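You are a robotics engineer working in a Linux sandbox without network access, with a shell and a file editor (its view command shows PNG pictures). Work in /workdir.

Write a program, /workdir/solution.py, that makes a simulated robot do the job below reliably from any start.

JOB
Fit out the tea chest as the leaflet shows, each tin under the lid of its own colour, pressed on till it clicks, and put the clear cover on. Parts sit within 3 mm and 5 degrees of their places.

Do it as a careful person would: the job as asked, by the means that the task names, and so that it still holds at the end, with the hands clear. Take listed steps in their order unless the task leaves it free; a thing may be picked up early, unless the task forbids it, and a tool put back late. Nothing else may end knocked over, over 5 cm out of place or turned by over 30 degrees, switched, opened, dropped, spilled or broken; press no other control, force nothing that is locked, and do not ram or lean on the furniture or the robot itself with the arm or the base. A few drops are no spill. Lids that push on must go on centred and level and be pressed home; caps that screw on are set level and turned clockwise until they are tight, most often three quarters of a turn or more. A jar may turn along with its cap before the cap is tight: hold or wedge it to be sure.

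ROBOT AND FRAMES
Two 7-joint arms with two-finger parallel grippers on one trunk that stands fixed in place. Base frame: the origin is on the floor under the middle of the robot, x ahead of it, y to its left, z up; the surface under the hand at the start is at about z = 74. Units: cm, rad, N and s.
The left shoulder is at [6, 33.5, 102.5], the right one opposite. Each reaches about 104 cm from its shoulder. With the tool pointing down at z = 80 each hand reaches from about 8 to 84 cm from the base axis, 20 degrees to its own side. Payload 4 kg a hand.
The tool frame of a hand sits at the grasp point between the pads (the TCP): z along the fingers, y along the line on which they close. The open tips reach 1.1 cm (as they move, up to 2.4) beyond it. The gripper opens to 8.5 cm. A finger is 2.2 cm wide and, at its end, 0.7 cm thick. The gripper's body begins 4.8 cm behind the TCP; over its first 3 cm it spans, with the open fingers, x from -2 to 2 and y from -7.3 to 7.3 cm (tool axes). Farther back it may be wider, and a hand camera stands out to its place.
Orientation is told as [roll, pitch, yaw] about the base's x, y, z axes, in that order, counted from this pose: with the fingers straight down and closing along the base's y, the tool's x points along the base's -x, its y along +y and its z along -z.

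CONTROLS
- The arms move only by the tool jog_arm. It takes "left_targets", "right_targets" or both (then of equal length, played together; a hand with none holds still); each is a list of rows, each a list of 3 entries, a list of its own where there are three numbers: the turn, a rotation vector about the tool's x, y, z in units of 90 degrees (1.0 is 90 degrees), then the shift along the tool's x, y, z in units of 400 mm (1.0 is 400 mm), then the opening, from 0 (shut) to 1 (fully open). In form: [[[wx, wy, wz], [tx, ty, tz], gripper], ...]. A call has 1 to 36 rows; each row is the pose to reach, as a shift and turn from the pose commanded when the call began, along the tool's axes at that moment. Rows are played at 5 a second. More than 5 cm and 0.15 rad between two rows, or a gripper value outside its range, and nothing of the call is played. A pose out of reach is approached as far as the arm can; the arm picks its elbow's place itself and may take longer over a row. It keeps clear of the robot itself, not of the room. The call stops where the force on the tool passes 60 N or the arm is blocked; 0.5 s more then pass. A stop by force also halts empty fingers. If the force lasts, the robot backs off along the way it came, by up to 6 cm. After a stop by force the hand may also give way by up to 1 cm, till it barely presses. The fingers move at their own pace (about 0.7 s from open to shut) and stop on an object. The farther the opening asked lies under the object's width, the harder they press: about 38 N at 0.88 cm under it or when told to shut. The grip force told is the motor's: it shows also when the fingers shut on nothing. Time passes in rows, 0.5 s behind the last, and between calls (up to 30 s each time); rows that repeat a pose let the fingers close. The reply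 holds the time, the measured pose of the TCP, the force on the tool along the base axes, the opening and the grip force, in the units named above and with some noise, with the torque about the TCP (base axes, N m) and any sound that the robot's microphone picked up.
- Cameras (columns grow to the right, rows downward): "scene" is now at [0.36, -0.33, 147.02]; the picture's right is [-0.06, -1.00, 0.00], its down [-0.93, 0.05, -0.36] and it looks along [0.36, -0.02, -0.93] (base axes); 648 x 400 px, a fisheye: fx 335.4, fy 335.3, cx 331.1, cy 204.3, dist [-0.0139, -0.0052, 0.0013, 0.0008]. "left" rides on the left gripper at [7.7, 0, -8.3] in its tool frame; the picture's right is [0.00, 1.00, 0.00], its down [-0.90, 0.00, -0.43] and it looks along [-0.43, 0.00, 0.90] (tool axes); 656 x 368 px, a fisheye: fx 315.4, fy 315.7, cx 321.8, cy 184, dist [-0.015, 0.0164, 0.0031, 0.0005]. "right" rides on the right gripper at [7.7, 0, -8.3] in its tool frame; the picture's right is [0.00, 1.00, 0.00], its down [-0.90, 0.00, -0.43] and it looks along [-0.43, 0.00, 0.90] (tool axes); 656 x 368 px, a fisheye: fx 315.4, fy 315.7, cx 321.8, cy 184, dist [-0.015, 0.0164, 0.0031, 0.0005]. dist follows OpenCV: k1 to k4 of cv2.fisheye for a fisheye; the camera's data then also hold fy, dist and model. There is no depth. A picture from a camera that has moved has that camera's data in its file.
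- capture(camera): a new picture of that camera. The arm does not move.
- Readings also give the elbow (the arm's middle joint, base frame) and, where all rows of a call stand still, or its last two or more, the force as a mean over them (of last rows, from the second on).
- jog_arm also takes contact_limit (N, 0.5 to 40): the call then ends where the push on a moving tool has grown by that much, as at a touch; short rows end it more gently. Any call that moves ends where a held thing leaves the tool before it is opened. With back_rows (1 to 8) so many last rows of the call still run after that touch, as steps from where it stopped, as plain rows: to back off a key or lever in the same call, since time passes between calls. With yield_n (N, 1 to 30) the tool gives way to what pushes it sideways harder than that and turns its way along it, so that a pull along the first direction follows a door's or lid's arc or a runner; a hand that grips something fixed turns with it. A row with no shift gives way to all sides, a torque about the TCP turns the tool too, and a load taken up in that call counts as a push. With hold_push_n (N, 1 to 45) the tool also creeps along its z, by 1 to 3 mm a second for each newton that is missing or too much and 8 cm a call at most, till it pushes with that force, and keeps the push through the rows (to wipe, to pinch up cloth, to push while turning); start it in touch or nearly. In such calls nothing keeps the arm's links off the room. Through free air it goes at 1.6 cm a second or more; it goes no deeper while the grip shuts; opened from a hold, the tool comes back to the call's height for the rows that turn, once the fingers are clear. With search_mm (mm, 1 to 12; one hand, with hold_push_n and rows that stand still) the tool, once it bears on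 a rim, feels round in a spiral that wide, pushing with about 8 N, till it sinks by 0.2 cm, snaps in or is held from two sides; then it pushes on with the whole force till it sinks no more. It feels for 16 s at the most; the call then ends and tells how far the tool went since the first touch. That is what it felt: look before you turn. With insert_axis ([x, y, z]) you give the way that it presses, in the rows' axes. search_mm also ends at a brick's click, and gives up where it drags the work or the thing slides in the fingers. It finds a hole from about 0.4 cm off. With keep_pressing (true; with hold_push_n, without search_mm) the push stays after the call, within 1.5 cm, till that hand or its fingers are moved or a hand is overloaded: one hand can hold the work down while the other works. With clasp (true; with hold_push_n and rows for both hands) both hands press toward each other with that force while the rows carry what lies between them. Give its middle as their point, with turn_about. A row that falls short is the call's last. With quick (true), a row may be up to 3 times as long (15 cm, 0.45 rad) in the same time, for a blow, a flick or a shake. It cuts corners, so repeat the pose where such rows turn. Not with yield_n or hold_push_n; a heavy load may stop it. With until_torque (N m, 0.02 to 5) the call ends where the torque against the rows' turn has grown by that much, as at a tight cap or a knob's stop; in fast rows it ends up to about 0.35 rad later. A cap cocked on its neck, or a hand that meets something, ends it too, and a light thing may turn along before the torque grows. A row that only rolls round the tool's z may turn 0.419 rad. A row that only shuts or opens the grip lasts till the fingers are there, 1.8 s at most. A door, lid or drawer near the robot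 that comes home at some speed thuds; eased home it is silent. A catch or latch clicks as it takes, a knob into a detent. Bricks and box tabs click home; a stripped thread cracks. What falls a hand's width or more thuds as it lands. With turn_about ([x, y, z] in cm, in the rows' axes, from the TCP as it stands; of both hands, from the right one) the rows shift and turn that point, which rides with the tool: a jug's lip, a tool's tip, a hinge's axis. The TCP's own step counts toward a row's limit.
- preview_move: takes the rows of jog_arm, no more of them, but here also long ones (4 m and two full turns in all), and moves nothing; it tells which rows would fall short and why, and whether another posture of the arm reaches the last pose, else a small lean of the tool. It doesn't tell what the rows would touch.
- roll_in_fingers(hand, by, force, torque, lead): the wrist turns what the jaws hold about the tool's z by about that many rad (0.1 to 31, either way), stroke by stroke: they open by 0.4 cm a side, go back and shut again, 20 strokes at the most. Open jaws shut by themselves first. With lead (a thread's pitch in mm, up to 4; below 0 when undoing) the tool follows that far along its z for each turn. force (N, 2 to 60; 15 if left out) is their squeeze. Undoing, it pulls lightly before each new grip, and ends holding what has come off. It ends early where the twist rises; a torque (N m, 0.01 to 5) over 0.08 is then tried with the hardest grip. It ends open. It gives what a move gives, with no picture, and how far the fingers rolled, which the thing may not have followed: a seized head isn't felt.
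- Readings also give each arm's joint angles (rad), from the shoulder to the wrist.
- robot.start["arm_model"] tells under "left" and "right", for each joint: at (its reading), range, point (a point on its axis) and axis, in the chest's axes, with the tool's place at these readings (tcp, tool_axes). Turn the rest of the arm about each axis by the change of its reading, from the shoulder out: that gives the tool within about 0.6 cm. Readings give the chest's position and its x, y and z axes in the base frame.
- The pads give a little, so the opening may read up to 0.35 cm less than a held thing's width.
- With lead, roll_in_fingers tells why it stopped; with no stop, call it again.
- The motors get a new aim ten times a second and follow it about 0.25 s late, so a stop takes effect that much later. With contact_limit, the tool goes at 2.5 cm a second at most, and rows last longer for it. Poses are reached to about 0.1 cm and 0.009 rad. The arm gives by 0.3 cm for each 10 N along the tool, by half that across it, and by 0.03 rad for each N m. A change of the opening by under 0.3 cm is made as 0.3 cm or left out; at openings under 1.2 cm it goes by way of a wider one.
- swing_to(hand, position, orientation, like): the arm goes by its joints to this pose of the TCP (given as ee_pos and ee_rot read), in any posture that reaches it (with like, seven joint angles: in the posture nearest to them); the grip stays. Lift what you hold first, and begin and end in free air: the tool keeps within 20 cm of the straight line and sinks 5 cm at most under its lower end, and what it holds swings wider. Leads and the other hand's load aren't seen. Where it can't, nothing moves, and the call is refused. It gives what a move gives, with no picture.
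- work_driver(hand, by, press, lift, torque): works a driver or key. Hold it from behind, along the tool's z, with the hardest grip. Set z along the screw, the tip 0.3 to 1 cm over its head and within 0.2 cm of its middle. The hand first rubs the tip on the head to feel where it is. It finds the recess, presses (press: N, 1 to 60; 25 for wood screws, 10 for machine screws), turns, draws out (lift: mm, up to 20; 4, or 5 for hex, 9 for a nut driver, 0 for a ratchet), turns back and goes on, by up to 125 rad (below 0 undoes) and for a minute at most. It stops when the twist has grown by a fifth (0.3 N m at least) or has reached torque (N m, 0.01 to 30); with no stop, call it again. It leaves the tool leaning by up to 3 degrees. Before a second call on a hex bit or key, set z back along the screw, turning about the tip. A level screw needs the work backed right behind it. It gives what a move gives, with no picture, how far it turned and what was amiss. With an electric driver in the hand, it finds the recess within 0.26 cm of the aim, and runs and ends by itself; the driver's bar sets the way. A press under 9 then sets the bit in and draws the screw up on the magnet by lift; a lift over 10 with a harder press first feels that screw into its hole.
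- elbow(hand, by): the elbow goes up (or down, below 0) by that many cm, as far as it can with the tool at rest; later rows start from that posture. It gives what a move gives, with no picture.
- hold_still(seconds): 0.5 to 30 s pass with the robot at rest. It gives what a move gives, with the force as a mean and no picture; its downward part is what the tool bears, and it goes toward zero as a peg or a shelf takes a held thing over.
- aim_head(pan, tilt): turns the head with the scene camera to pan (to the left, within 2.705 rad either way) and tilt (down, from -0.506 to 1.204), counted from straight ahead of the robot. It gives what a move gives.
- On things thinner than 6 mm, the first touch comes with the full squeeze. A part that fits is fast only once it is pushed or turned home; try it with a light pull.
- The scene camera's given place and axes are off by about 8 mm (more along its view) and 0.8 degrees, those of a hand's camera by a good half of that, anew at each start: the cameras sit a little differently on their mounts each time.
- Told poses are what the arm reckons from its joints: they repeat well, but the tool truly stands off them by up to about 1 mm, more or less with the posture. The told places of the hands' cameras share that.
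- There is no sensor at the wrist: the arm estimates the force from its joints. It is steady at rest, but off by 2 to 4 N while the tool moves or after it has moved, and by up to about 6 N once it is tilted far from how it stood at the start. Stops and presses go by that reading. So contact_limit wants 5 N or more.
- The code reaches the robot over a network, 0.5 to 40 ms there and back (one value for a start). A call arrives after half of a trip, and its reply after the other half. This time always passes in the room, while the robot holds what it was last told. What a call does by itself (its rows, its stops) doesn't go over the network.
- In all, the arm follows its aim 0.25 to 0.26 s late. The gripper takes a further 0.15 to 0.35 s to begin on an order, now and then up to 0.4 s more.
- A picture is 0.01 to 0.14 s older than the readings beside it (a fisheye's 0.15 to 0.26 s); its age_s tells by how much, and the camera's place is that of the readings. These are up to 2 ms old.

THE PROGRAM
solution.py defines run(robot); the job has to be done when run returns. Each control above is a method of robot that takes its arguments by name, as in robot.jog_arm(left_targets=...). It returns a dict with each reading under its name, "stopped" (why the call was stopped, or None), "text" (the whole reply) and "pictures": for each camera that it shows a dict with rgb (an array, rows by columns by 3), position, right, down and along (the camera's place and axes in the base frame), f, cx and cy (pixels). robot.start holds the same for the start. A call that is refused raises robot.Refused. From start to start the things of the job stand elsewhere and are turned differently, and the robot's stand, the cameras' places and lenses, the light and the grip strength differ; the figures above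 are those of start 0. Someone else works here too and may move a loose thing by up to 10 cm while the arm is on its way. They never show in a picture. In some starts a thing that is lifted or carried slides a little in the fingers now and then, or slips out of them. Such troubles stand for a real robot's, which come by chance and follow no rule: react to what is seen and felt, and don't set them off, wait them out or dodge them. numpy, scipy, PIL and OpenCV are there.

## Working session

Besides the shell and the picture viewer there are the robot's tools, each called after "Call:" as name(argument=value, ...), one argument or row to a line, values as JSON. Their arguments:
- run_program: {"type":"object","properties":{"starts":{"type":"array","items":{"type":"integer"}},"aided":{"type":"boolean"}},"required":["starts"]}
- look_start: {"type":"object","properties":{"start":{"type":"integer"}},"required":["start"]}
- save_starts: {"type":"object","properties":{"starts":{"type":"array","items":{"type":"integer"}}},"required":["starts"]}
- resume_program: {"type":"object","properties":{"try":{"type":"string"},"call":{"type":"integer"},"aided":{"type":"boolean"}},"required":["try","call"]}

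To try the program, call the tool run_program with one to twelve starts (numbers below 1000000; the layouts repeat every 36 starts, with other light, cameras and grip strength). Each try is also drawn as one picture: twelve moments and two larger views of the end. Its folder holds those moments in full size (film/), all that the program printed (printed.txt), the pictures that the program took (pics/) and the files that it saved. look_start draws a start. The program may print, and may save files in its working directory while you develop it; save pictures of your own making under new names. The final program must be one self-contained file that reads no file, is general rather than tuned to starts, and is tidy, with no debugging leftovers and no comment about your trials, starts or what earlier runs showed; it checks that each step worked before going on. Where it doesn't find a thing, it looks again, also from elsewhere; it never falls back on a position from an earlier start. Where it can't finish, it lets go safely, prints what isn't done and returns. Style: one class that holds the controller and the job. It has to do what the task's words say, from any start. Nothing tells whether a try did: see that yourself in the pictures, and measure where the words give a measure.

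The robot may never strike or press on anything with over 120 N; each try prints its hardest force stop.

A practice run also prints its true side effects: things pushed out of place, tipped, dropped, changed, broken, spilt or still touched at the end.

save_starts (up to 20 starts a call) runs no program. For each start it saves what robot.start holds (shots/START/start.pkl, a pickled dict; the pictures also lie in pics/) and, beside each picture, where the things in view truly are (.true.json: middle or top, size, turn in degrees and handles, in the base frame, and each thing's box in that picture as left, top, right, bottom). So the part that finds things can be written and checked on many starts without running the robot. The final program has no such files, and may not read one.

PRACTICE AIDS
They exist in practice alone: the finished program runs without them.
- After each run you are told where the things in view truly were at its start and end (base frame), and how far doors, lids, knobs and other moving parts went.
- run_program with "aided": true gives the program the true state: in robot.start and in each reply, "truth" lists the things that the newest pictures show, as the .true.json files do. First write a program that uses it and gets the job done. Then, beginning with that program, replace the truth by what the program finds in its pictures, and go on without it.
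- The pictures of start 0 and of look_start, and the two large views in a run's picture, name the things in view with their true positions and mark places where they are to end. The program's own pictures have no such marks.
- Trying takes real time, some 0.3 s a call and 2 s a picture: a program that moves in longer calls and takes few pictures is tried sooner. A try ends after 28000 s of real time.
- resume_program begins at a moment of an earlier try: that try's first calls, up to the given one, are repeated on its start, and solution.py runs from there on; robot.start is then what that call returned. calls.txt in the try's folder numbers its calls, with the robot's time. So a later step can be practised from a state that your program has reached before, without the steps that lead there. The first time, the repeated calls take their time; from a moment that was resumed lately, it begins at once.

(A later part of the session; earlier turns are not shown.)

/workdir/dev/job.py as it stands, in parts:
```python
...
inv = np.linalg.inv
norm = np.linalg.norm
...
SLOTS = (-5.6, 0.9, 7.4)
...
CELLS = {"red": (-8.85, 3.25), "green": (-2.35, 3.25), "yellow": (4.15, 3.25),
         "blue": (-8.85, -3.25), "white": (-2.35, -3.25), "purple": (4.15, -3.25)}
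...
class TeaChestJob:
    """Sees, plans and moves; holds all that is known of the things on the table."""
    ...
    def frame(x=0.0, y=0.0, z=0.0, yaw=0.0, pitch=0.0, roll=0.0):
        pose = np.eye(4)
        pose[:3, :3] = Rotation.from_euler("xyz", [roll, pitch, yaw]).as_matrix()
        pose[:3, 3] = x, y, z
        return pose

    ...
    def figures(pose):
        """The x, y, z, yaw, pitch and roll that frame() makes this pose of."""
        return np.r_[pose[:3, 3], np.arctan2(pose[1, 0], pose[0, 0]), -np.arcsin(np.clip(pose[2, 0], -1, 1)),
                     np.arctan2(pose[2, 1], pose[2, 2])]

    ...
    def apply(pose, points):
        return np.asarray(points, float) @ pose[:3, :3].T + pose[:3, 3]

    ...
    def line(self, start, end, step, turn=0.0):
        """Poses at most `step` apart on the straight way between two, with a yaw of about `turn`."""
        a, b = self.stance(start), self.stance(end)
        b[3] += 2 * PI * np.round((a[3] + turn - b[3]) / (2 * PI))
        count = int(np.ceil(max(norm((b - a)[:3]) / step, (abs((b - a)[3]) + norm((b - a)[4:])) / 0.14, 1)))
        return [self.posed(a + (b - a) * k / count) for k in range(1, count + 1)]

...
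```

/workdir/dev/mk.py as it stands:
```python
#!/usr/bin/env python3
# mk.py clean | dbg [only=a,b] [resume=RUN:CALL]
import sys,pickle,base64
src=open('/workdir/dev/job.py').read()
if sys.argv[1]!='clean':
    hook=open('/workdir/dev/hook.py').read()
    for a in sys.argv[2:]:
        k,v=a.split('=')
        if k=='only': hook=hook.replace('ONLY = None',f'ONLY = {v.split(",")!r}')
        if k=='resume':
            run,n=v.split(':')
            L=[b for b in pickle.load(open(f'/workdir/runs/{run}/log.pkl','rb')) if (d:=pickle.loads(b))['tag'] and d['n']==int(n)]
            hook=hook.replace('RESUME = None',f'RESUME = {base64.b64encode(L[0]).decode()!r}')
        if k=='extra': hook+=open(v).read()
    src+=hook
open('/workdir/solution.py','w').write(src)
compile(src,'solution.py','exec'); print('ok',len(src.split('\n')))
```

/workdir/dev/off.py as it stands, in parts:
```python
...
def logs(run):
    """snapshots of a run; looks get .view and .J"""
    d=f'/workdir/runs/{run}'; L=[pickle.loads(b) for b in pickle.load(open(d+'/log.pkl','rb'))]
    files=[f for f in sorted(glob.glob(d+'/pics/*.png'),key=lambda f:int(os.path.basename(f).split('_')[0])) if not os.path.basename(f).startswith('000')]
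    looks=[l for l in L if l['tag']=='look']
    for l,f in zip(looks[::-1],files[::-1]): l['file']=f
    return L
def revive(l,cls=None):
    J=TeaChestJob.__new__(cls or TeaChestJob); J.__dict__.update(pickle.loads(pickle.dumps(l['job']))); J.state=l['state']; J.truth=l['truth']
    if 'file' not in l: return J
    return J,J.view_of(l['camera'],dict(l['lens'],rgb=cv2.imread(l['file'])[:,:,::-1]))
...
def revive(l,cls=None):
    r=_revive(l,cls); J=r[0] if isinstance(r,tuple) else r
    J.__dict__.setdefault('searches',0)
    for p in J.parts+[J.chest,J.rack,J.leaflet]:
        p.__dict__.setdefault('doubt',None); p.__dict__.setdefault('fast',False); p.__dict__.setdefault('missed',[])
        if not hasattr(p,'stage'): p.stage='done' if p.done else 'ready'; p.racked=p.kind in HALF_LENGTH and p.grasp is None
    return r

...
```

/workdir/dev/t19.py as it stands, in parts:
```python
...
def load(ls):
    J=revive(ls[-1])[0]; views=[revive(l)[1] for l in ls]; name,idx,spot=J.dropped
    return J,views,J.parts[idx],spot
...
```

Call:
run_program(
  starts=[111,112,113,114,115,116,117,118],
  aided=true,
)

```text
start 111: the program ran to its end; ended at 1398 s after 623 calls; force stops 0; side effects: none; picture: runs/039_start111/film.png
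truly, at the start (base frame, cm): tea chest middle [58.0, 3.4, 76.1], turned -95.0 degrees; short divider middle [64.0, 31.8, 77.5], turned -90.0 degrees; short divider middle [67.0, 31.8, 77.5], turned -90.0 degrees; short divider middle [70.0, 31.8, 77.5], turned -90.0 degrees; long divider middle [73.0, 31.8, 77.5], turned -90.0 degrees; red tea tin middle [38.0, 7.6, 76.6], turned 20.0 degrees; green tea tin middle [57.2, 25.6, 76.6], turned -174.0 degrees; yellow tea tin middle [28.4, 24.9, 76.6], turned -15.0 degrees; blue tea tin middle [47.0, 52.6, 76.6], turned 179.0 degrees; white tea tin middle [54.1, 38.7, 76.6], turned 176.0 degrees; purple tea tin middle [40.8, 22.5, 76.6], turned -12.0 degrees; tea scoop middle [72.4, -3.2, 75.1], turned -4.0 degrees; clear chest cover middle [74.4, -35.6, 77.0], turned 93.0 degrees; red tin lid middle [58.8, -28.3, 74.6], turned 83.0 degrees; green tin lid middle [49.1, -33.8, 74.6], turned -132.0 degrees; yellow tin lid middle [36.6, -3.5, 74.6], turned -103.0 degrees
truly, at the end (base frame, cm): tea chest middle [58.0, 3.4, 76.1], turned -95.0 degrees; short divider middle [58.5, 9.0, 76.4], turned 175.0 degrees; short divider middle [57.9, 2.5, 76.4], turned 175.0 degrees; short divider middle [57.4, -4.0, 76.4], turned 175.0 degrees; long divider middle [58.2, 5.3, 76.4], turned -95.0 degrees; red tea tin middle [62.0, 12.0, 77.3], turned 41.0 degrees; green tea tin middle [61.6, 5.5, 77.3], turned -162.0 degrees; yellow tea tin middle [60.9, -1.0, 77.3], turned -25.0 degrees; blue tea tin middle [55.6, 12.6, 77.3], turned -61.0 degrees; white tea tin middle [55.0, 6.1, 77.3], turned 139.0 degrees; purple tea tin middle [54.5, -0.3, 77.3], turned -111.0 degrees; tea scoop middle [57.1, -6.7, 75.8], turned -95.0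 degrees; clear chest cover middle [58.0, 3.4, 79.8], turned 85.0 degrees; red tin lid middle [62.0, 12.0, 79.6], turned 156.0 degrees; green tin lid middle [61.6, 5.5, 79.6], turned -96.0 degrees; yellow tin lid middle [60.9, -1.0, 79.6], turned -122.0 degrees
The tea chest is fitted out.
calls 623 cpu 326 robot time 1398.4

start 112: the program ran to its end; ended at 1074 s after 515 calls; force stops 0; side effects: none; picture: runs/039_start112/film.png
truly, at the start (base frame, cm): tea chest middle [62.5, -3.0, 76.1], turned -90.0 degrees; short divider middle [71.1, 22.8, 77.5], turned -90.0 degrees; short divider middle [74.1, 22.8, 77.5], turned -90.0 degrees; short divider middle [77.1, 22.7, 77.5], turned -90.0 degrees; long divider middle [80.1, 22.7, 77.5], turned -90.0 degrees; red tea tin middle [63.9, 36.8, 76.6], turned 146.0 degrees; green tea tin middle [61.0, 26.0, 76.6], turned 156.0 degrees; yellow tea tin middle [44.8, 47.5, 76.6], turned -56.0 degrees; blue tea tin middle [53.6, 38.2, 76.6], turned -126.0 degrees; white tea tin middle [40.3, 23.1, 76.6], turned -76.0 degrees; purple tea tin middle [42.1, 5.1, 76.6], turned -145.0 degrees; tea scoop middle [53.4, -26.6, 75.1], turned -10.0 degrees; clear chest cover middle [84.4, -40.9, 77.0], turned -18.0 degrees; red tin lid middle [47.9, -45.5, 74.6], turned -4.0 degrees; green tin lid middle [59.6, -48.5, 74.6], turned -84.0 degrees; yellow tin lid middle [42.6, -3.8, 74.6], turned -107.0 degrees
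truly, at the end (base frame, cm): tea chest middle [62.5, -3.0, 76.1], turned -90.0 degrees; short divider middle [62.5, 2.6, 76.4], turned 0.0 degrees; short divider middle [62.5, -3.9, 76.4], turned -180.0 degrees; short divider middle [62.5, -10.4, 76.4], turned 0.0 degrees; long divider middle [62.5, -1.2, 76.4], turned -90.0 degrees; red tea tin middle [65.9, 5.9, 77.3], turned 119.0 degrees; green tea tin middle [65.9, -0.7, 77.3], turned 135.0 degrees; yellow tea tin middle [65.9, -7.1, 77.3], turned 147.0 degrees; blue tea tin middle [59.4, 5.8, 77.3], turned -149.0 degrees; white tea tin middle [59.2, -0.7, 77.3], turned -87.0 degrees; purple tea tin middle [59.3, -7.2, 77.3], turned -136.0 degrees; tea scoop middle [62.4, -13.1, 75.8], turned -90.0 degrees; clear chest cover middle [62.6, -3.1, 79.8], turned 90.0 degrees; red tin lid middle [65.9, 5.9, 79.6], turned 48.0 degrees; green tin lid middle [65.9, -0.7, 79.6], turned -34.0 degrees; yellow tin lid middle [65.9, -7.1, 79.6], turned -115.0 degrees
Traceback SWING call 191
The tea chest is fitted out.
calls 515 cpu 210 robot time 1073.7

start 113: the program ran to its end; ended at 1328 s after 588 calls; force stops 0; side effects: none; picture: runs/039_start113/film.png
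truly, at the start (base frame, cm): tea chest middle [57.5, 2.0, 76.1], turned -90.0 degrees; short divider middle [66.0, 32.0, 77.5], turned -90.0 degrees; short divider middle [69.0, 32.0, 77.5], turned -90.0 degrees; short divider middle [72.0, 32.0, 77.5], turned -90.0 degrees; long divider middle [75.0, 32.0, 77.5], turned -90.0 degrees; red tea tin middle [62.7, 51.5, 76.6], turned 27.0 degrees; green tea tin middle [42.2, 14.6, 76.6], turned -139.0 degrees; yellow tea tin middle [40.7, 42.4, 76.6], turned -76.0 degrees; blue tea tin middle [84.8, 38.9, 76.6], turned 132.0 degrees; white tea tin middle [53.2, 31.9, 76.6], turned 19.0 degrees; purple tea tin middle [61.1, 20.3, 76.6], turned -81.0 degrees; tea scoop middle [70.8, 2.3, 75.1], turned -26.0 degrees; clear chest cover middle [80.1, -40.3, 77.0], turned -2.0 degrees; red tin lid middle [45.0, -46.5, 74.6], turned -10.0 degrees; green tin lid middle [58.0, -29.5, 74.6], turned 41.0 degrees; yellow tin lid middle [44.1, 1.9, 74.6], turned -87.0 degrees
truly, at the end (base frame, cm): tea chest middle [57.5, 2.0, 76.1], turned -90.0 degrees; short divider middle [57.6, 7.6, 76.4], turned -180.0 degrees; short divider middle [57.5, 1.1, 76.4], turned -180.0 degrees; short divider middle [57.5, -5.4, 76.4], turned 0.0 degrees; long divider middle [57.6, 3.8, 76.4], turned -90.0 degrees; red tea tin middle [60.9, 10.9, 77.3], turned 98.0 degrees; green tea tin middle [60.8, 4.4, 77.3], turned -138.0 degrees; yellow tea tin middle [60.9, -2.2, 77.3], turned -127.0 degrees; blue tea tin middle [54.4, 10.9, 77.3], turned 118.0 degrees; white tea tin middle [54.4, 4.3, 77.3], turned -3.0 degrees; purple tea tin middle [54.4, -2.2, 77.3], turned -47.0 degrees; tea scoop middle [57.4, -8.1, 75.8], turned -90.0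 degrees; clear chest cover middle [57.6, 2.1, 79.8], turned 90.0 degrees; red tin lid middle [60.9, 10.9, 79.6], turned 46.0 degrees; green tin lid middle [60.8, 4.4, 79.6], turned 66.0 degrees; yellow tin lid middle [60.9, -2.2, 79.6], turned -110.0 degrees
The tea chest is fitted out.
calls 588 cpu 308 robot time 1327.8

start 114: the program ran to its end; ended at 1297 s after 605 calls; force stops 0; side effects: none; picture: runs/039_start114/film.png
truly, at the start (base frame, cm): tea chest middle [57.4, 2.1, 76.1], turned -86.0 degrees; short divider middle [66.2, 25.3, 77.5], turned -87.0 degrees; short divider middle [69.2, 25.5, 77.5], turned -87.0 degrees; short divider middle [72.2, 25.6, 77.5], turned -87.0 degrees; long divider middle [75.2, 25.8, 77.5], turned -87.0 degrees; red tea tin middle [72.4, -1.0, 76.6], turned 39.0 degrees; green tea tin middle [44.4, 44.4, 76.6], turned -113.0 degrees; yellow tea tin middle [66.8, 43.0, 76.6], turned -179.0 degrees; blue tea tin middle [38.2, 24.7, 76.6], turned 83.0 degrees; white tea tin middle [40.5, 15.5, 76.6], turned -103.0 degrees; purple tea tin middle [57.2, 27.9, 76.6], turned -75.0 degrees; tea scoop middle [83.3, 38.5, 75.1], turned 88.0 degrees; clear chest cover middle [78.9, -35.1, 77.0], turned -40.0 degrees; red tin lid middle [51.5, -46.5, 74.6], turned 28.0 degrees; green tin lid middle [29.8, -26.3, 74.6], turned -57.0 degrees; yellow tin lid middle [46.2, -22.3, 74.6], turned 178.0 degrees
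truly, at the end (base frame, cm): tea chest middle [57.4, 2.1, 76.1], turned -86.0 degrees; short divider middle [57.1, 7.7, 76.4], turned -176.0 degrees; short divider middle [57.5, 1.2, 76.4], turned -176.0 degrees; short divider middle [58.0, -5.3, 76.4], turned -176.0 degrees; long divider middle [57.3, 4.0, 76.4], turned -86.0 degrees; red tea tin middle [60.1, 11.2, 77.3], turned 44.0 degrees; green tea tin middle [60.5, 4.7, 77.3], turned 14.0 degrees; yellow tea tin middle [61.0, -1.8, 77.3], turned 89.0 degrees; white tea tin middle [54.0, 4.3, 77.3], turned -107.0 degrees; purple tea tin middle [54.3, -2.2, 77.3], turned -105.0 degrees; tea scoop middle [58.0, -8.0, 75.8], turned -87.0 degrees; clear chest cover middle [57.4, 2.1, 79.8], turned -86.0 degrees; red tin lid middle [60.1, 11.2, 79.6], turned 78.0 degrees; green tin lid middle [60.5, 4.7, 79.6], turned -11.0 degrees; yellow tin lid middle [61.0, -1.8, 79.6], turned -173.0 degrees; blue tin lid middle [53.6, 10.7, 79.6], turned -33.0 degrees
The tea chest is fitted out.
calls 605 cpu 266 robot time 1296.6

start 115: the program ran to its end; ended at 1328 s after 634 calls; force stops 0; side effects: none; picture: runs/039_start115/film.png
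truly, at the start (base frame, cm): tea chest middle [48.6, 3.4, 76.1], turned 174.0 degrees; short divider middle [63.2, 34.4, 77.5], turned -95.0 degrees; short divider middle [66.2, 34.1, 77.5], turned -95.0 degrees; short divider middle [69.2, 33.9, 77.5], turned -95.0 degrees; long divider middle [72.2, 33.6, 77.5], turned -95.0 degrees; red tea tin middle [47.4, 36.1, 76.6], turned -40.0 degrees; green tea tin middle [39.0, 19.9, 76.6], turned 119.0 degrees; yellow tea tin middle [88.5, 38.3, 76.6], turned 72.0 degrees; blue tea tin middle [38.1, 47.2, 76.6], turned -76.0 degrees; white tea tin middle [55.1, 26.8, 76.6], turned 96.0 degrees; purple tea tin middle [62.2, 51.2, 76.6], turned -115.0 degrees; tea scoop middle [70.1, 11.3, 75.1], turned -22.0 degrees; clear chest cover middle [81.0, -25.0, 77.0], turned 12.0 degrees; red tin lid middle [52.2, -30.2, 74.6], turned -84.0 degrees; green tin lid middle [61.3, -22.7, 74.6], turned 103.0 degrees; yellow tin lid middle [54.6, -40.9, 74.6], turned -173.0 degrees
truly, at the end (base frame, cm): tea chest middle [48.6, 3.4, 76.1], turned 174.0 degrees; short divider middle [54.1, 2.8, 76.4], turned -96.0 degrees; short divider middle [47.7, 3.5, 76.4], turned -96.0 degrees; short divider middle [41.2, 4.1, 76.4], turned -96.0 degrees; long divider middle [50.4, 3.2, 76.4], turned 174.0 degrees; red tea tin middle [57.0, -0.7, 77.3], turned -95.0 degrees; green tea tin middle [50.7, -0.1, 77.3], turned -170.0 degrees; yellow tea tin middle [44.2, 0.7, 77.3], turned -19.0 degrees; blue tea tin middle [57.8, 5.6, 77.3], turned -135.0 degrees; white tea tin middle [51.3, 6.4, 77.3], turned 77.0 degrees; purple tea tin middle [44.8, 7.0, 77.3], turned -168.0 degrees; tea scoop middle [38.6, 4.6, 75.8], turned 174.0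 degrees; clear chest cover middle [48.6, 3.5, 79.8], turned -6.0 degrees; red tin lid middle [57.0, -0.7, 79.6], turned -43.0 degrees; green tin lid middle [50.7, -0.1, 79.6], turned 118.0 degrees; yellow tin lid middle [44.2, 0.7, 79.6], turned -124.0 degrees
The tea chest is fitted out.
calls 634 cpu 247 robot time 1328.2

start 116: the program ran to its end; ended at 1614 s after 693 calls; force stops 0; side effects: none; picture: runs/039_start116/film.png
truly, at the start (base frame, cm): tea chest middle [57.5, 2.0, 76.1], turned -90.0 degrees; short divider middle [62.3, 34.7, 77.5], turned -117.0 degrees; short divider middle [64.9, 33.4, 77.5], turned -117.0 degrees; short divider middle [67.6, 32.0, 77.5], turned -117.0 degrees; long divider middle [70.3, 30.7, 77.5], turned -117.0 degrees; red tea tin middle [43.8, 12.7, 76.6], turned 34.0 degrees; green tea tin middle [33.5, 13.5, 76.6], turned 46.0 degrees; yellow tea tin middle [81.7, 33.3, 76.6], turned 31.0 degrees; blue tea tin middle [46.1, 35.2, 76.6], turned 127.0 degrees; white tea tin middle [34.9, -1.4, 76.6], turned -129.0 degrees; purple tea tin middle [49.6, 49.0, 76.6], turned 8.0 degrees; tea scoop middle [72.4, 10.5, 75.1], turned -40.0 degrees; clear chest cover middle [76.5, -34.6, 77.0], turned -122.0 degrees; red tin lid middle [38.7, -42.3, 74.6], turned 94.0 degrees; green tin lid middle [47.9, -41.2, 74.6], turned 2.0 degrees; yellow tin lid middle [41.4, -24.0, 74.6], turned 14.0 degrees
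truly, at the end (base frame, cm): tea chest middle [57.5, 2.0, 76.1], turned -90.0 degrees; short divider middle [57.6, 7.5, 76.4], turned -180.0 degrees; short divider middle [57.5, 1.0, 76.4], turned -180.0 degrees; short divider middle [57.5, -5.5, 76.4], turned -180.0 degrees; long divider middle [57.5, 3.8, 76.4], turned -90.0 degrees; red tea tin middle [60.7, 10.9, 77.3], turned 44.0 degrees; green tea tin middle [60.9, 4.4, 77.3], turned 60.0 degrees; yellow tea tin middle [60.9, -2.2, 77.3], turned -5.0 degrees; blue tea tin middle [54.3, 10.7, 77.3], turned 98.0 degrees; white tea tin middle [54.3, 4.3, 77.3], turned -139.0 degrees; purple tea tin middle [54.3, -2.1, 77.3], turned -51.0 degrees; tea scoop middle [57.3, -8.2, 75.8], turned -90.0 degrees; clear chest cover middle [57.6, 2.0, 79.8], turned -90.0 degrees; red tin lid middle [60.7, 10.9, 79.6], turned -127.0 degrees; green tin lid middle [60.9, 4.4, 79.6], turned 39.0 degrees; yellow tin lid middle [60.9, -2.2, 79.6], turned 28.0 degrees
The tea chest is fitted out.
calls 693 cpu 355 robot time 1613.6

start 117: the program ran to its end; ended at 1521 s after 656 calls; force stops 0; side effects: none; picture: runs/039_start117/film.png
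truly, at the start (base frame, cm): tea chest middle [61.9, 0.3, 76.1], turned -92.0 degrees; short divider middle [71.0, 32.0, 77.5], turned -90.0 degrees; short divider middle [74.0, 32.0, 77.5], turned -90.0 degrees; short divider middle [77.0, 32.0, 77.5], turned -90.0 degrees; long divider middle [80.0, 32.0, 77.5], turned -90.0 degrees; red tea tin middle [57.0, 23.0, 76.6], turned -93.0 degrees; green tea tin middle [47.5, -2.5, 76.6], turned 180.0 degrees; yellow tea tin middle [71.7, 50.8, 76.6], turned -171.0 degrees; blue tea tin middle [59.5, 46.1, 76.6], turned -66.0 degrees; white tea tin middle [47.1, 12.0, 76.6], turned -57.0 degrees; purple tea tin middle [41.7, 29.3, 76.6], turned 16.0 degrees; tea scoop middle [77.0, 8.9, 75.1], turned 74.0 degrees; clear chest cover middle [86.3, -36.3, 77.0], turned -137.0 degrees; red tin lid middle [53.1, -42.1, 74.6], turned -136.0 degrees; green tin lid middle [75.8, -13.3, 74.6], turned 40.0 degrees; yellow tin lid middle [65.5, -41.2, 74.6], turned -163.0 degrees
truly, at the end (base frame, cm): tea chest middle [61.9, 0.3, 76.1], turned -92.0 degrees; short divider middle [61.9, -0.5, 76.4], turned 178.0 degrees; short divider middle [61.7, -7.0, 76.4], turned 178.0 degrees; long divider middle [62.0, 2.3, 76.4], turned -92.0 degrees; yellow tea tin middle [65.0, -3.9, 77.3], turned 87.0 degrees; blue tea tin middle [59.0, 9.3, 77.3], turned -164.0 degrees; purple tea tin middle [58.5, -3.7, 77.3], turned -8.0 degrees; tea scoop middle [61.4, -9.8, 75.8], turned -93.0 degrees; clear chest cover middle [61.9, 0.4, 79.8], turned -92.0 degrees; red tin lid middle [65.6, 9.0, 79.6], turned -89.0 degrees; green tin lid middle [65.3, 2.7, 79.6], turned 70.0 degrees; yellow tin lid middle [65.0, -3.9, 79.6], turned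 -128.0 degrees; blue tin lid middle [59.0, 9.3, 79.6], turned -30.0 degrees; white tin lid middle [58.8, 2.8, 79.6], turned 27.0 degrees; purple tin lid middle [58.5, -3.7, 79.6], turned 80.0 degrees; drip grid middle [56.5, -72.0, 75.3], turned -90.0 degrees
The tea chest is fitted out.
calls 656 cpu 325 robot time 1521.2

start 118: the program ran to its end; ended at 1614 s after 725 calls; force stops 0; side effects: none; picture: runs/039_start118/film.png
truly, at the start (base frame, cm): tea chest middle [40.8, -3.4, 76.1], turned 178.0 degrees; short divider middle [70.8, 26.5, 77.5], turned -96.0 degrees; short divider middle [73.8, 26.2, 77.5], turned -96.0 degrees; short divider middle [76.7, 25.8, 77.5], turned -96.0 degrees; long divider middle [79.7, 25.5, 77.5], turned -96.0 degrees; red tea tin middle [51.7, 27.9, 76.6], turned 19.0 degrees; green tea tin middle [60.0, 18.7, 76.6], turned 70.0 degrees; yellow tea tin middle [50.9, 12.0, 76.6], turned 147.0 degrees; blue tea tin middle [41.9, 34.9, 76.6], turned -80.0 degrees; white tea tin middle [63.3, 36.4, 76.6], turned 145.0 degrees; purple tea tin middle [72.3, 11.3, 76.6], turned 97.0 degrees; tea scoop middle [67.0, 0.0, 75.1], turned 117.0 degrees; clear chest cover middle [83.2, -32.7, 77.0], turned 7.0 degrees; red tin lid middle [56.1, -33.9, 74.6], turned -60.0 degrees; green tin lid middle [62.2, -20.4, 74.6], turned 84.0 degrees; yellow tin lid middle [38.5, -22.2, 74.6], turned 106.0 degrees
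truly, at the end (base frame, cm): tea chest middle [40.8, -3.4, 76.1], turned 178.0 degrees; short divider middle [46.4, -3.7, 76.4], turned -92.0 degrees; short divider middle [39.9, -3.3, 76.4], turned 87.0 degrees; short divider middle [33.4, -3.0, 76.4], turned -93.0 degrees; long divider middle [42.7, -3.4, 76.4], turned 177.0 degrees; red tea tin middle [49.4, -7.1, 77.3], turned 144.0 degrees; green tea tin middle [43.0, -6.6, 77.3], turned 19.0 degrees; yellow tea tin middle [36.5, -6.5, 77.3], turned 168.0 degrees; blue tea tin middle [49.8, -0.5, 77.3], turned -127.0 degrees; white tea tin middle [43.3, -0.4, 77.3], turned 107.0 degrees; purple tea tin middle [36.8, 0.0, 77.3], turned 64.0 degrees; tea scoop middle [30.6, -2.8, 75.8], turned 178.0 degrees; clear chest cover middle [40.8, -3.4, 79.8], turned -3.0 degrees; red tin lid middle [49.4, -7.1, 79.6], turned -43.0 degrees; green tin lid middle [43.0, -6.6, 79.6], turned 100.0 degrees; yellow tin lid middle [36.5, -6.5, 79.6], turned 125.0 degrees
The tea chest is fitted out.
calls 725 cpu 372 robot time 1613.7
```

```bash
cd /workdir; for r in runs/039_*; do echo "## $r"; grep -E "LOST|SHOVE|MISSED|Stopped|Trace" $r/log.txt | awk '{printf "%s %s %s; ", $1,$2,($1=="SHOVE"?"":$3)}'; echo; done; cat > dev/endcheck.py <<'P'
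from off import *
P={'tea scoop':[(10.15,0)],'long divider':[(-1.85,0)],'short divider':[(x,0) for x in SLOTS],'clear chest cover':[(0,0)]}
for c,at in CELLS.items(): P[f'{c} tea tin']=P[f'{c} tin lid']=[at]
allv={}
for pat in sys.argv[1:]:
  for d in sorted(glob.glob(f'/workdir/runs/{pat}*')):
    L=[pickle.loads(b) for b in pickle.load(open(d+'/log.pkl','rb'))[-3:]]
    T=L[-1]['truth']; ch=[t for t in T if t['name']=='tea chest']
    if not ch: continue
    J=revive(dict(L[-1])); f=J.figures(J.chest.pose); pose=J.frame(*ch[0]['centre'][:2],0,f[3]); out=[]
    for t in T:
        if t['name'] in P:
            p=J.apply(inv(pose),t['centre'])[:2]; e=min((p-q for q in P[t['name']]),key=norm); allv.setdefault(t['name'].split()[-1],[]).append(e)
            if norm(e)>0.22: out.append(f"{t['name']} {e}")
    if out: print(os.path.basename(d),out)
for k,v in allv.items():
    v=np.array(v); v=v[norm(v,axis=1)<1]; print(k,len(v),'mean',v.mean(0),'sd',v.std(0),'p95',np.percentile(norm(v,axis=1),95).round(2))
P
cd dev; python3 endcheck.py 029 034 035 037 039
```

```text
## runs/039_start111
LOST green tin; LOST blue tin; LOST purple tin; LOST red lid; LOST green lid; LOST blue lid; LOST cover call; 
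## runs/039_start112
LOST short divider; LOST short divider; LOST yellow tin; Traceback SWING call; LOST yellow tin; LOST green lid; LOST blue lid; LOST cover call; 
## runs/039_start113
LOST short divider; LOST short divider; LOST long divider; LOST red tin; MISSED red tin; LOST purple tin; LOST purple lid; 
## runs/039_start114
LOST short divider; LOST green tin; LOST yellow tin; LOST blue tin; LOST red lid; LOST yellow lid; LOST white lid; 
## runs/039_start115
LOST short divider; LOST red tin; LOST green tin; LOST white tin; LOST red lid; LOST green lid; LOST purple lid; 
## runs/039_start116
LOST long divider; LOST green tin; LOST green tin; LOST purple tin; LOST red lid; LOST yellow lid; LOST blue lid; LOST purple lid; 
## runs/039_start117
LOST red tin; LOST green tin; LOST yellow tin; LOST blue tin; LOST white tin; LOST purple lid; LOST scoop call; 
## runs/039_start118
LOST red tin; LOST yellow tin; LOST blue tin; LOST purple tin; LOST red lid; LOST green lid; LOST yellow lid; LOST blue lid; LOST purple lid; LOST scoop call; LOST cover call; 
034_start123 ['red tea tin [-0.2  -0.18]', 'red tin lid [-0.2  -0.18]']
035_start86 ['clear chest cover [-3.99  6.41]']
035_start89 ['white tea tin [-24.09   3.31]', 'clear chest cover [40.08 15.46]']
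037_start91 ['green tea tin [-6.86 -5.97]', 'yellow tea tin [0.1 0.2]', 'blue tea tin [  0.8  -15.99]', 'clear chest cover [30.28 20.95]', 'green tin lid [41.58  0.09]', 'yellow tin lid [0.1 0.2]']
037_start94 ['red tea tin [ 0.25 -0.16]', 'red tin lid [ 0.25 -0.16]']
divider 176 mean [0.   0.02] sd [0.06 0.06] p95 0.15
tin 260 mean [-0.01  0.04] sd [0.08 0.09] p95 0.19
scoop 44 mean [ 0.02 -0.08] sd [0.06 0.06] p95 0.17
cover 41 mean [0.01 0.02] sd [0.06 0.07] p95 0.14
lid 132 mean [-0.01  0.04] sd [0.08 0.09] p95 0.2
```

```bash
cd /workdir; grep -E "offset red|=== (inspect|cover)" runs/034_start123/log.txt; awk '/=== inspect/{f=1} f' runs/034_start123/log.txt | grep -E "fit (chest|red)" | head -20 | cut -c1-130; cd dev; python3 - <<'P'
from off import *
L=logs('034_start123'); last=None
for l in L:
    t={x['name']:x for x in (l['truth'] or [])}
    if 'red tea tin' in t and 'tea chest' in t:
        s=(tuple(t['tea chest']['centre']),t['tea chest']['yaw'],tuple(t['red tea tin']['centre']))
        if s!=last and s[2][2]<77.4: print(l['n'],l['tag'],s,np.degrees(job.TeaChestJob.figures(l['job']['chest'].pose)[3]) if l['job']['chest'].pose is not None else ''); last=s
P
```

```text
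    offset red tin 0.15,-0.02 (-8.76 3.37 0.75 | -135.0 -0.0 0.0)
    offset red lid 0.20,+0.01 (-8.80 3.45 4.85 | -45.0 -0.0 0.0)
    offset red lid 0.12,+0.01 (-8.96 3.20 4.85 | -45.0 -0.0 0.0)
=== inspect (call 397)
    offset red lid 0.13,+0.05 (-8.97 3.19 4.85 | -45.0 -0.0 0.0)
=== cover (call 405)
    fit chest 0.80 (57.16 0.54 74.00 | -90.2 -0.0 0.0) err[-0.04  0.04  0.  ] -0.2deg shift (0.00 0.00 0.00 | 0.0 -0.0 0.0)
    fit chest 0.81 (57.16 0.54 74.00 | -90.2 -0.0 0.0) err[-0.04  0.04  0.  ] -0.2deg shift (0.00 0.00 0.00 | 0.0 -0.0 0.0)
    fit red lid 0.83 (60.39 9.50 78.90 | -135.2 -0.0 0.0) err[-0.01 -0.   -0.05] shift (0.00 0.00 0.00 | 0.0 -0.0 0.0)
    fit red lid 0.79 (60.39 9.50 78.90 | -135.2 -0.0 0.0) err[-0.01 -0.   -0.05] shift (0.00 0.00 0.00 | 0.0 -0.0 0.0)
    fit red lid 0.86 (60.39 9.50 78.90 | -135.2 -0.0 0.0) err[-0.01 -0.   -0.05] shift (0.00 0.00 0.00 | 0.0 -0.0 0.0)
    fit red lid 0.79 (60.39 9.50 78.90 | -135.2 -0.0 0.0) err[-0.01 -0.   -0.05] shift (0.00 0.00 0.00 | 0.0 -0.0 0.0)
    fit red lid 0.85 (60.39 9.50 78.90 | -135.2 -0.0 0.0) err[-0.01 -0.   -0.05] shift (0.00 0.00 0.00 | 0.0 -0.0 0.0)
    fit red lid 0.79 (60.39 9.50 78.90 | -135.2 -0.0 0.0) err[-0.01 -0.   -0.05] shift (0.00 0.00 0.00 | 0.0 -0.0 0.0)
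    fit red lid 0.88 (60.39 9.50 78.90 | -135.2 -0.0 0.0) err[-0.01 -0.   -0.05] shift (0.00 0.00 0.00 | 0.0 -0.0 0.0)
    fit red lid 0.79 (60.39 9.50 78.90 | -135.2 -0.0 0.0) err[-0.01 -0.   -0.05] shift (0.00 0.00 0.00 | 0.0 -0.0 0.0)
    fit red lid 0.83 (60.39 9.49 78.90 | -135.2 -0.0 0.0) err[-0.01 -0.01 -0.05] shift (0.00 0.00 0.00 | 0.0 -0.0 0.0)
    fit red lid 0.79 (60.39 9.50 78.90 | -135.2 -0.0 0.0) err[-0.01 -0.   -0.05] shift (0.00 0.00 0.00 | 0.0 -0.0 0.0)
    fit chest 0.89 (57.10 0.54 74.00 | -90.8 -0.0 0.0) err[-0.1   0.04  0.  ] -0.8deg
    fit chest 0.89 (57.10 0.54 74.00 | -90.8 -0.0 0.0) err[-0.1   0.04  0.  ] -0.8deg
    fit chest 0.84 (57.13 0.48 74.00 | -90.2 -0.0 0.0) err[-0.07 -0.02  0.  ] -0.2deg shift (0.00 0.00 0.00 | 0.0 -0.0 0.0)
    fit chest 0.71 (57.13 0.48 74.00 | -90.1 -0.0 0.0) err[-0.07 -0.02  0.  ] -0.1deg shift (0.00 0.00 0.00 | 0.0 -0.0 0.0)
7 look ((57.2, 0.5, 76.1), -90.0, (51.7, 44.8, 76.6)) 
123 look ((57.2, 0.5, 76.1), -90.0, (60.6, 9.2, 77.3)) -90.13173914045902
224 look ((57.2, 0.5, 76.1), -90.0, (60.7, 9.3, 77.3)) -90.28671655088071
236 look ((57.2, 0.5, 76.1), -90.0, (60.4, 9.5, 77.3)) -90.188163260302
```

```bash
cd /workdir/dev; python3 - <<'P'
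from reg import *
import re
R=pickle.load(open('reg_k6.pkl','rb'))
for i,r in R.items():
    for what,ok,v in re.findall(r'(rack|chest) (True|False) \[(.*?)\]',r['note']):
        v=np.array(v.split(),float)
        if norm(v)>0.2 or ok=='False': print(line(i,r))
print(sum('rack' in r['note'] for r in R.values()))
P
grep -n "def on_edges" -A42 job.py; awk 'length>120' job.py; python3 -m pyflakes job.py 2>&1 | head
```

```text
2 029_49:94 short divider tilt70 z77.5 q0.76 err[-0.09 -0.1  -0.07] dt-2 rack True [ 0.42 -0.12]
3 029_49:107 short divider tilt0 z78.6 q0.38 err[ 0.04 -0.08  0.02] dt0 rack True [-0.98 -0.14]
4 029_49:119 short divider tilt90 z77.1 q0.83 err[ 0.01 -0.04  0.05] dt1 rack True [-0.97 -0.17]
19 030_75:95 short divider tilt70 z77.4 q0.67 err[ 0.09 -0.01  0.08] dt1 rack True [0.45 0.1 ]
20 030_75:108 short divider tilt70 z77.4 q0.71 err[-0.04 -0.01  0.11] dt-2 rack True [ 0.42 -0.05]
21 030_75:153 short divider tilt90 z77.1 q0.62 err[ 0.09 -0.03  0.03] dt7 rack True [-0.36 -0.15]
72 035_84:130 long divider tilt0 z75.7 q0.57 err[-0.06  0.03  0.  ] dt0 chest True [-0.23  0.03]
104 037_108:83 short divider tilt73 z77.6 q0.54 err[0.09 0.02 0.04] dt1 rack True [ 0.27 -0.09]
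136 037_91:210 green tin tilt90 z77.3 q0.46 err[0.25 0.09 0.12] dt9 chest False [0. 0.]
137 037_91:305 green tin tilt90 z77.3 q0.48 err[-0.16  0.03 -0.  ] dt-2 chest False [0. 0.]
138 037_91:318 green tin tilt90 z77.3 q0.38 err[-0.26 -0.48  0.16] dt-4 chest False [0. 0.]
146 037_92:154 short divider tilt67 z77.6 q0.64 err[-0.02 -0.06 -0.  ] dt0 rack True [0.26 0.09]
20
603:    def on_edges(self, views, part, pose):
604-        """A rough pose, tried in several turns and moved onto the part's edges; unchanged if none of them fits."""
605-        pivots, *angles = TRIALS[part.kind]
606-        fits = [self.fit(views, part, self.turned(pose, pivot, *turn), (0.3, 0.3, 0.3, 0.05, 0.05, 0.15),
607-                         (10, 6, 4, 3, 2), self.frame(*self.middle(part)))[:2]
608-                for pivot in pivots for turn in itertools.product(*angles)]
609-        return max([(pose, 0.6), *fits], key=lambda fit: fit[1])[0]
610-
611-    def settled(self, views, part, pose):
612-        """A rough pose put the right way round, and flat on the table if it is nearly so."""
613-        middle = self.middle(part)
614-        if part.kind in ROUND or part is self.cover:
615-            x, y, z = pose[:3, 2 * (part.kind in ROUND)]
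616-            pitch = np.arccos(np.clip(z, -1, 1)) - (part is self.cover) * PI / 2
617-            pose = self.frame(*self.apply(pose, middle), np.arctan2(y, x), pitch) @ self.frame(*-middle)
618-        if part.kind in TRIALS:
619-            pose = self.on_edges(views, part, self.turned(pose, middle, 0, 0, PI * (pose[2, 2] < 0)))
620-        if part.kind in HALF_LENGTH:
621-            ways = [(self.turned(pose, middle, yaw, 0, roll) @ self.frame(x), abs(x)) for yaw in (0, PI)
622-                    for roll in (0, PI) for x in np.linspace(-0.6, 0.6, 7)]
623-            pose = max(ways, key=lambda way: self.gap_contrast(views, part, way[0]) - 2 * way[1])[0]
624-        elif part.kind in ("lid", "scoop"):
625-            pose = max((pose, self.turned(pose, middle, 0, 0, PI)), key=lambda p: self.hollowness(views, part, p))
626-        level = self.frame(*self.apply(pose, middle))
627-        axis = pose[:3, np.abs(pose[2, :3]).argmax()]
628-        level[:3, :3] = Rotation.from_rotvec(np.cross(axis * np.sign(axis[2]), UP)).as_matrix() @ pose[:3, :3]
629-        level = level @ self.frame(*-middle)
630-        level = self.raised(level, TABLE - self.apply(level, self.skin(SOLIDS[part.kind], 0.7)[:, :3])[:, 2].min())
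631-        points = self.skin(self.opaque(part), 0.7)[:, :3]
632-        return level if norm(self.apply(level - pose, points), axis=1).max() < 0.55 else pose
633-
634-    # ---------------------------------------------------------------- measuring things by edges
635-
636-    @staticmethod
637-    def box_edges(eye, x, a, b, z, back, front, inward=False):
638-        """Points on the four level edges of a box at height z: place, tangent, outward, kind.
639-
640-        An edge is of the kind `front` where the face under it shows, and else of the kind `back`.
641-        """
642-        rows = []
643-        for out, along, reach, half in (((1, 0, 0), (0, 1, 0), a, b), ((-1, 0, 0), (0, 1, 0), a, b),
644-                                        ((0, 1, 0), (1, 0, 0), b, a), ((0, -1, 0), (1, 0, 0), b, a)):
645-            out, along = np.array(out, float), np.array(along, float)
python3.13: No module named pyflakes
```

```bash
cd /workdir; cp dev/job.py dev/job_v13.py; python3 dev/mk.py clean; grep -nE "truth|pickle|open\(|environ|__import__" solution.py
```

```text
ok 1811
```

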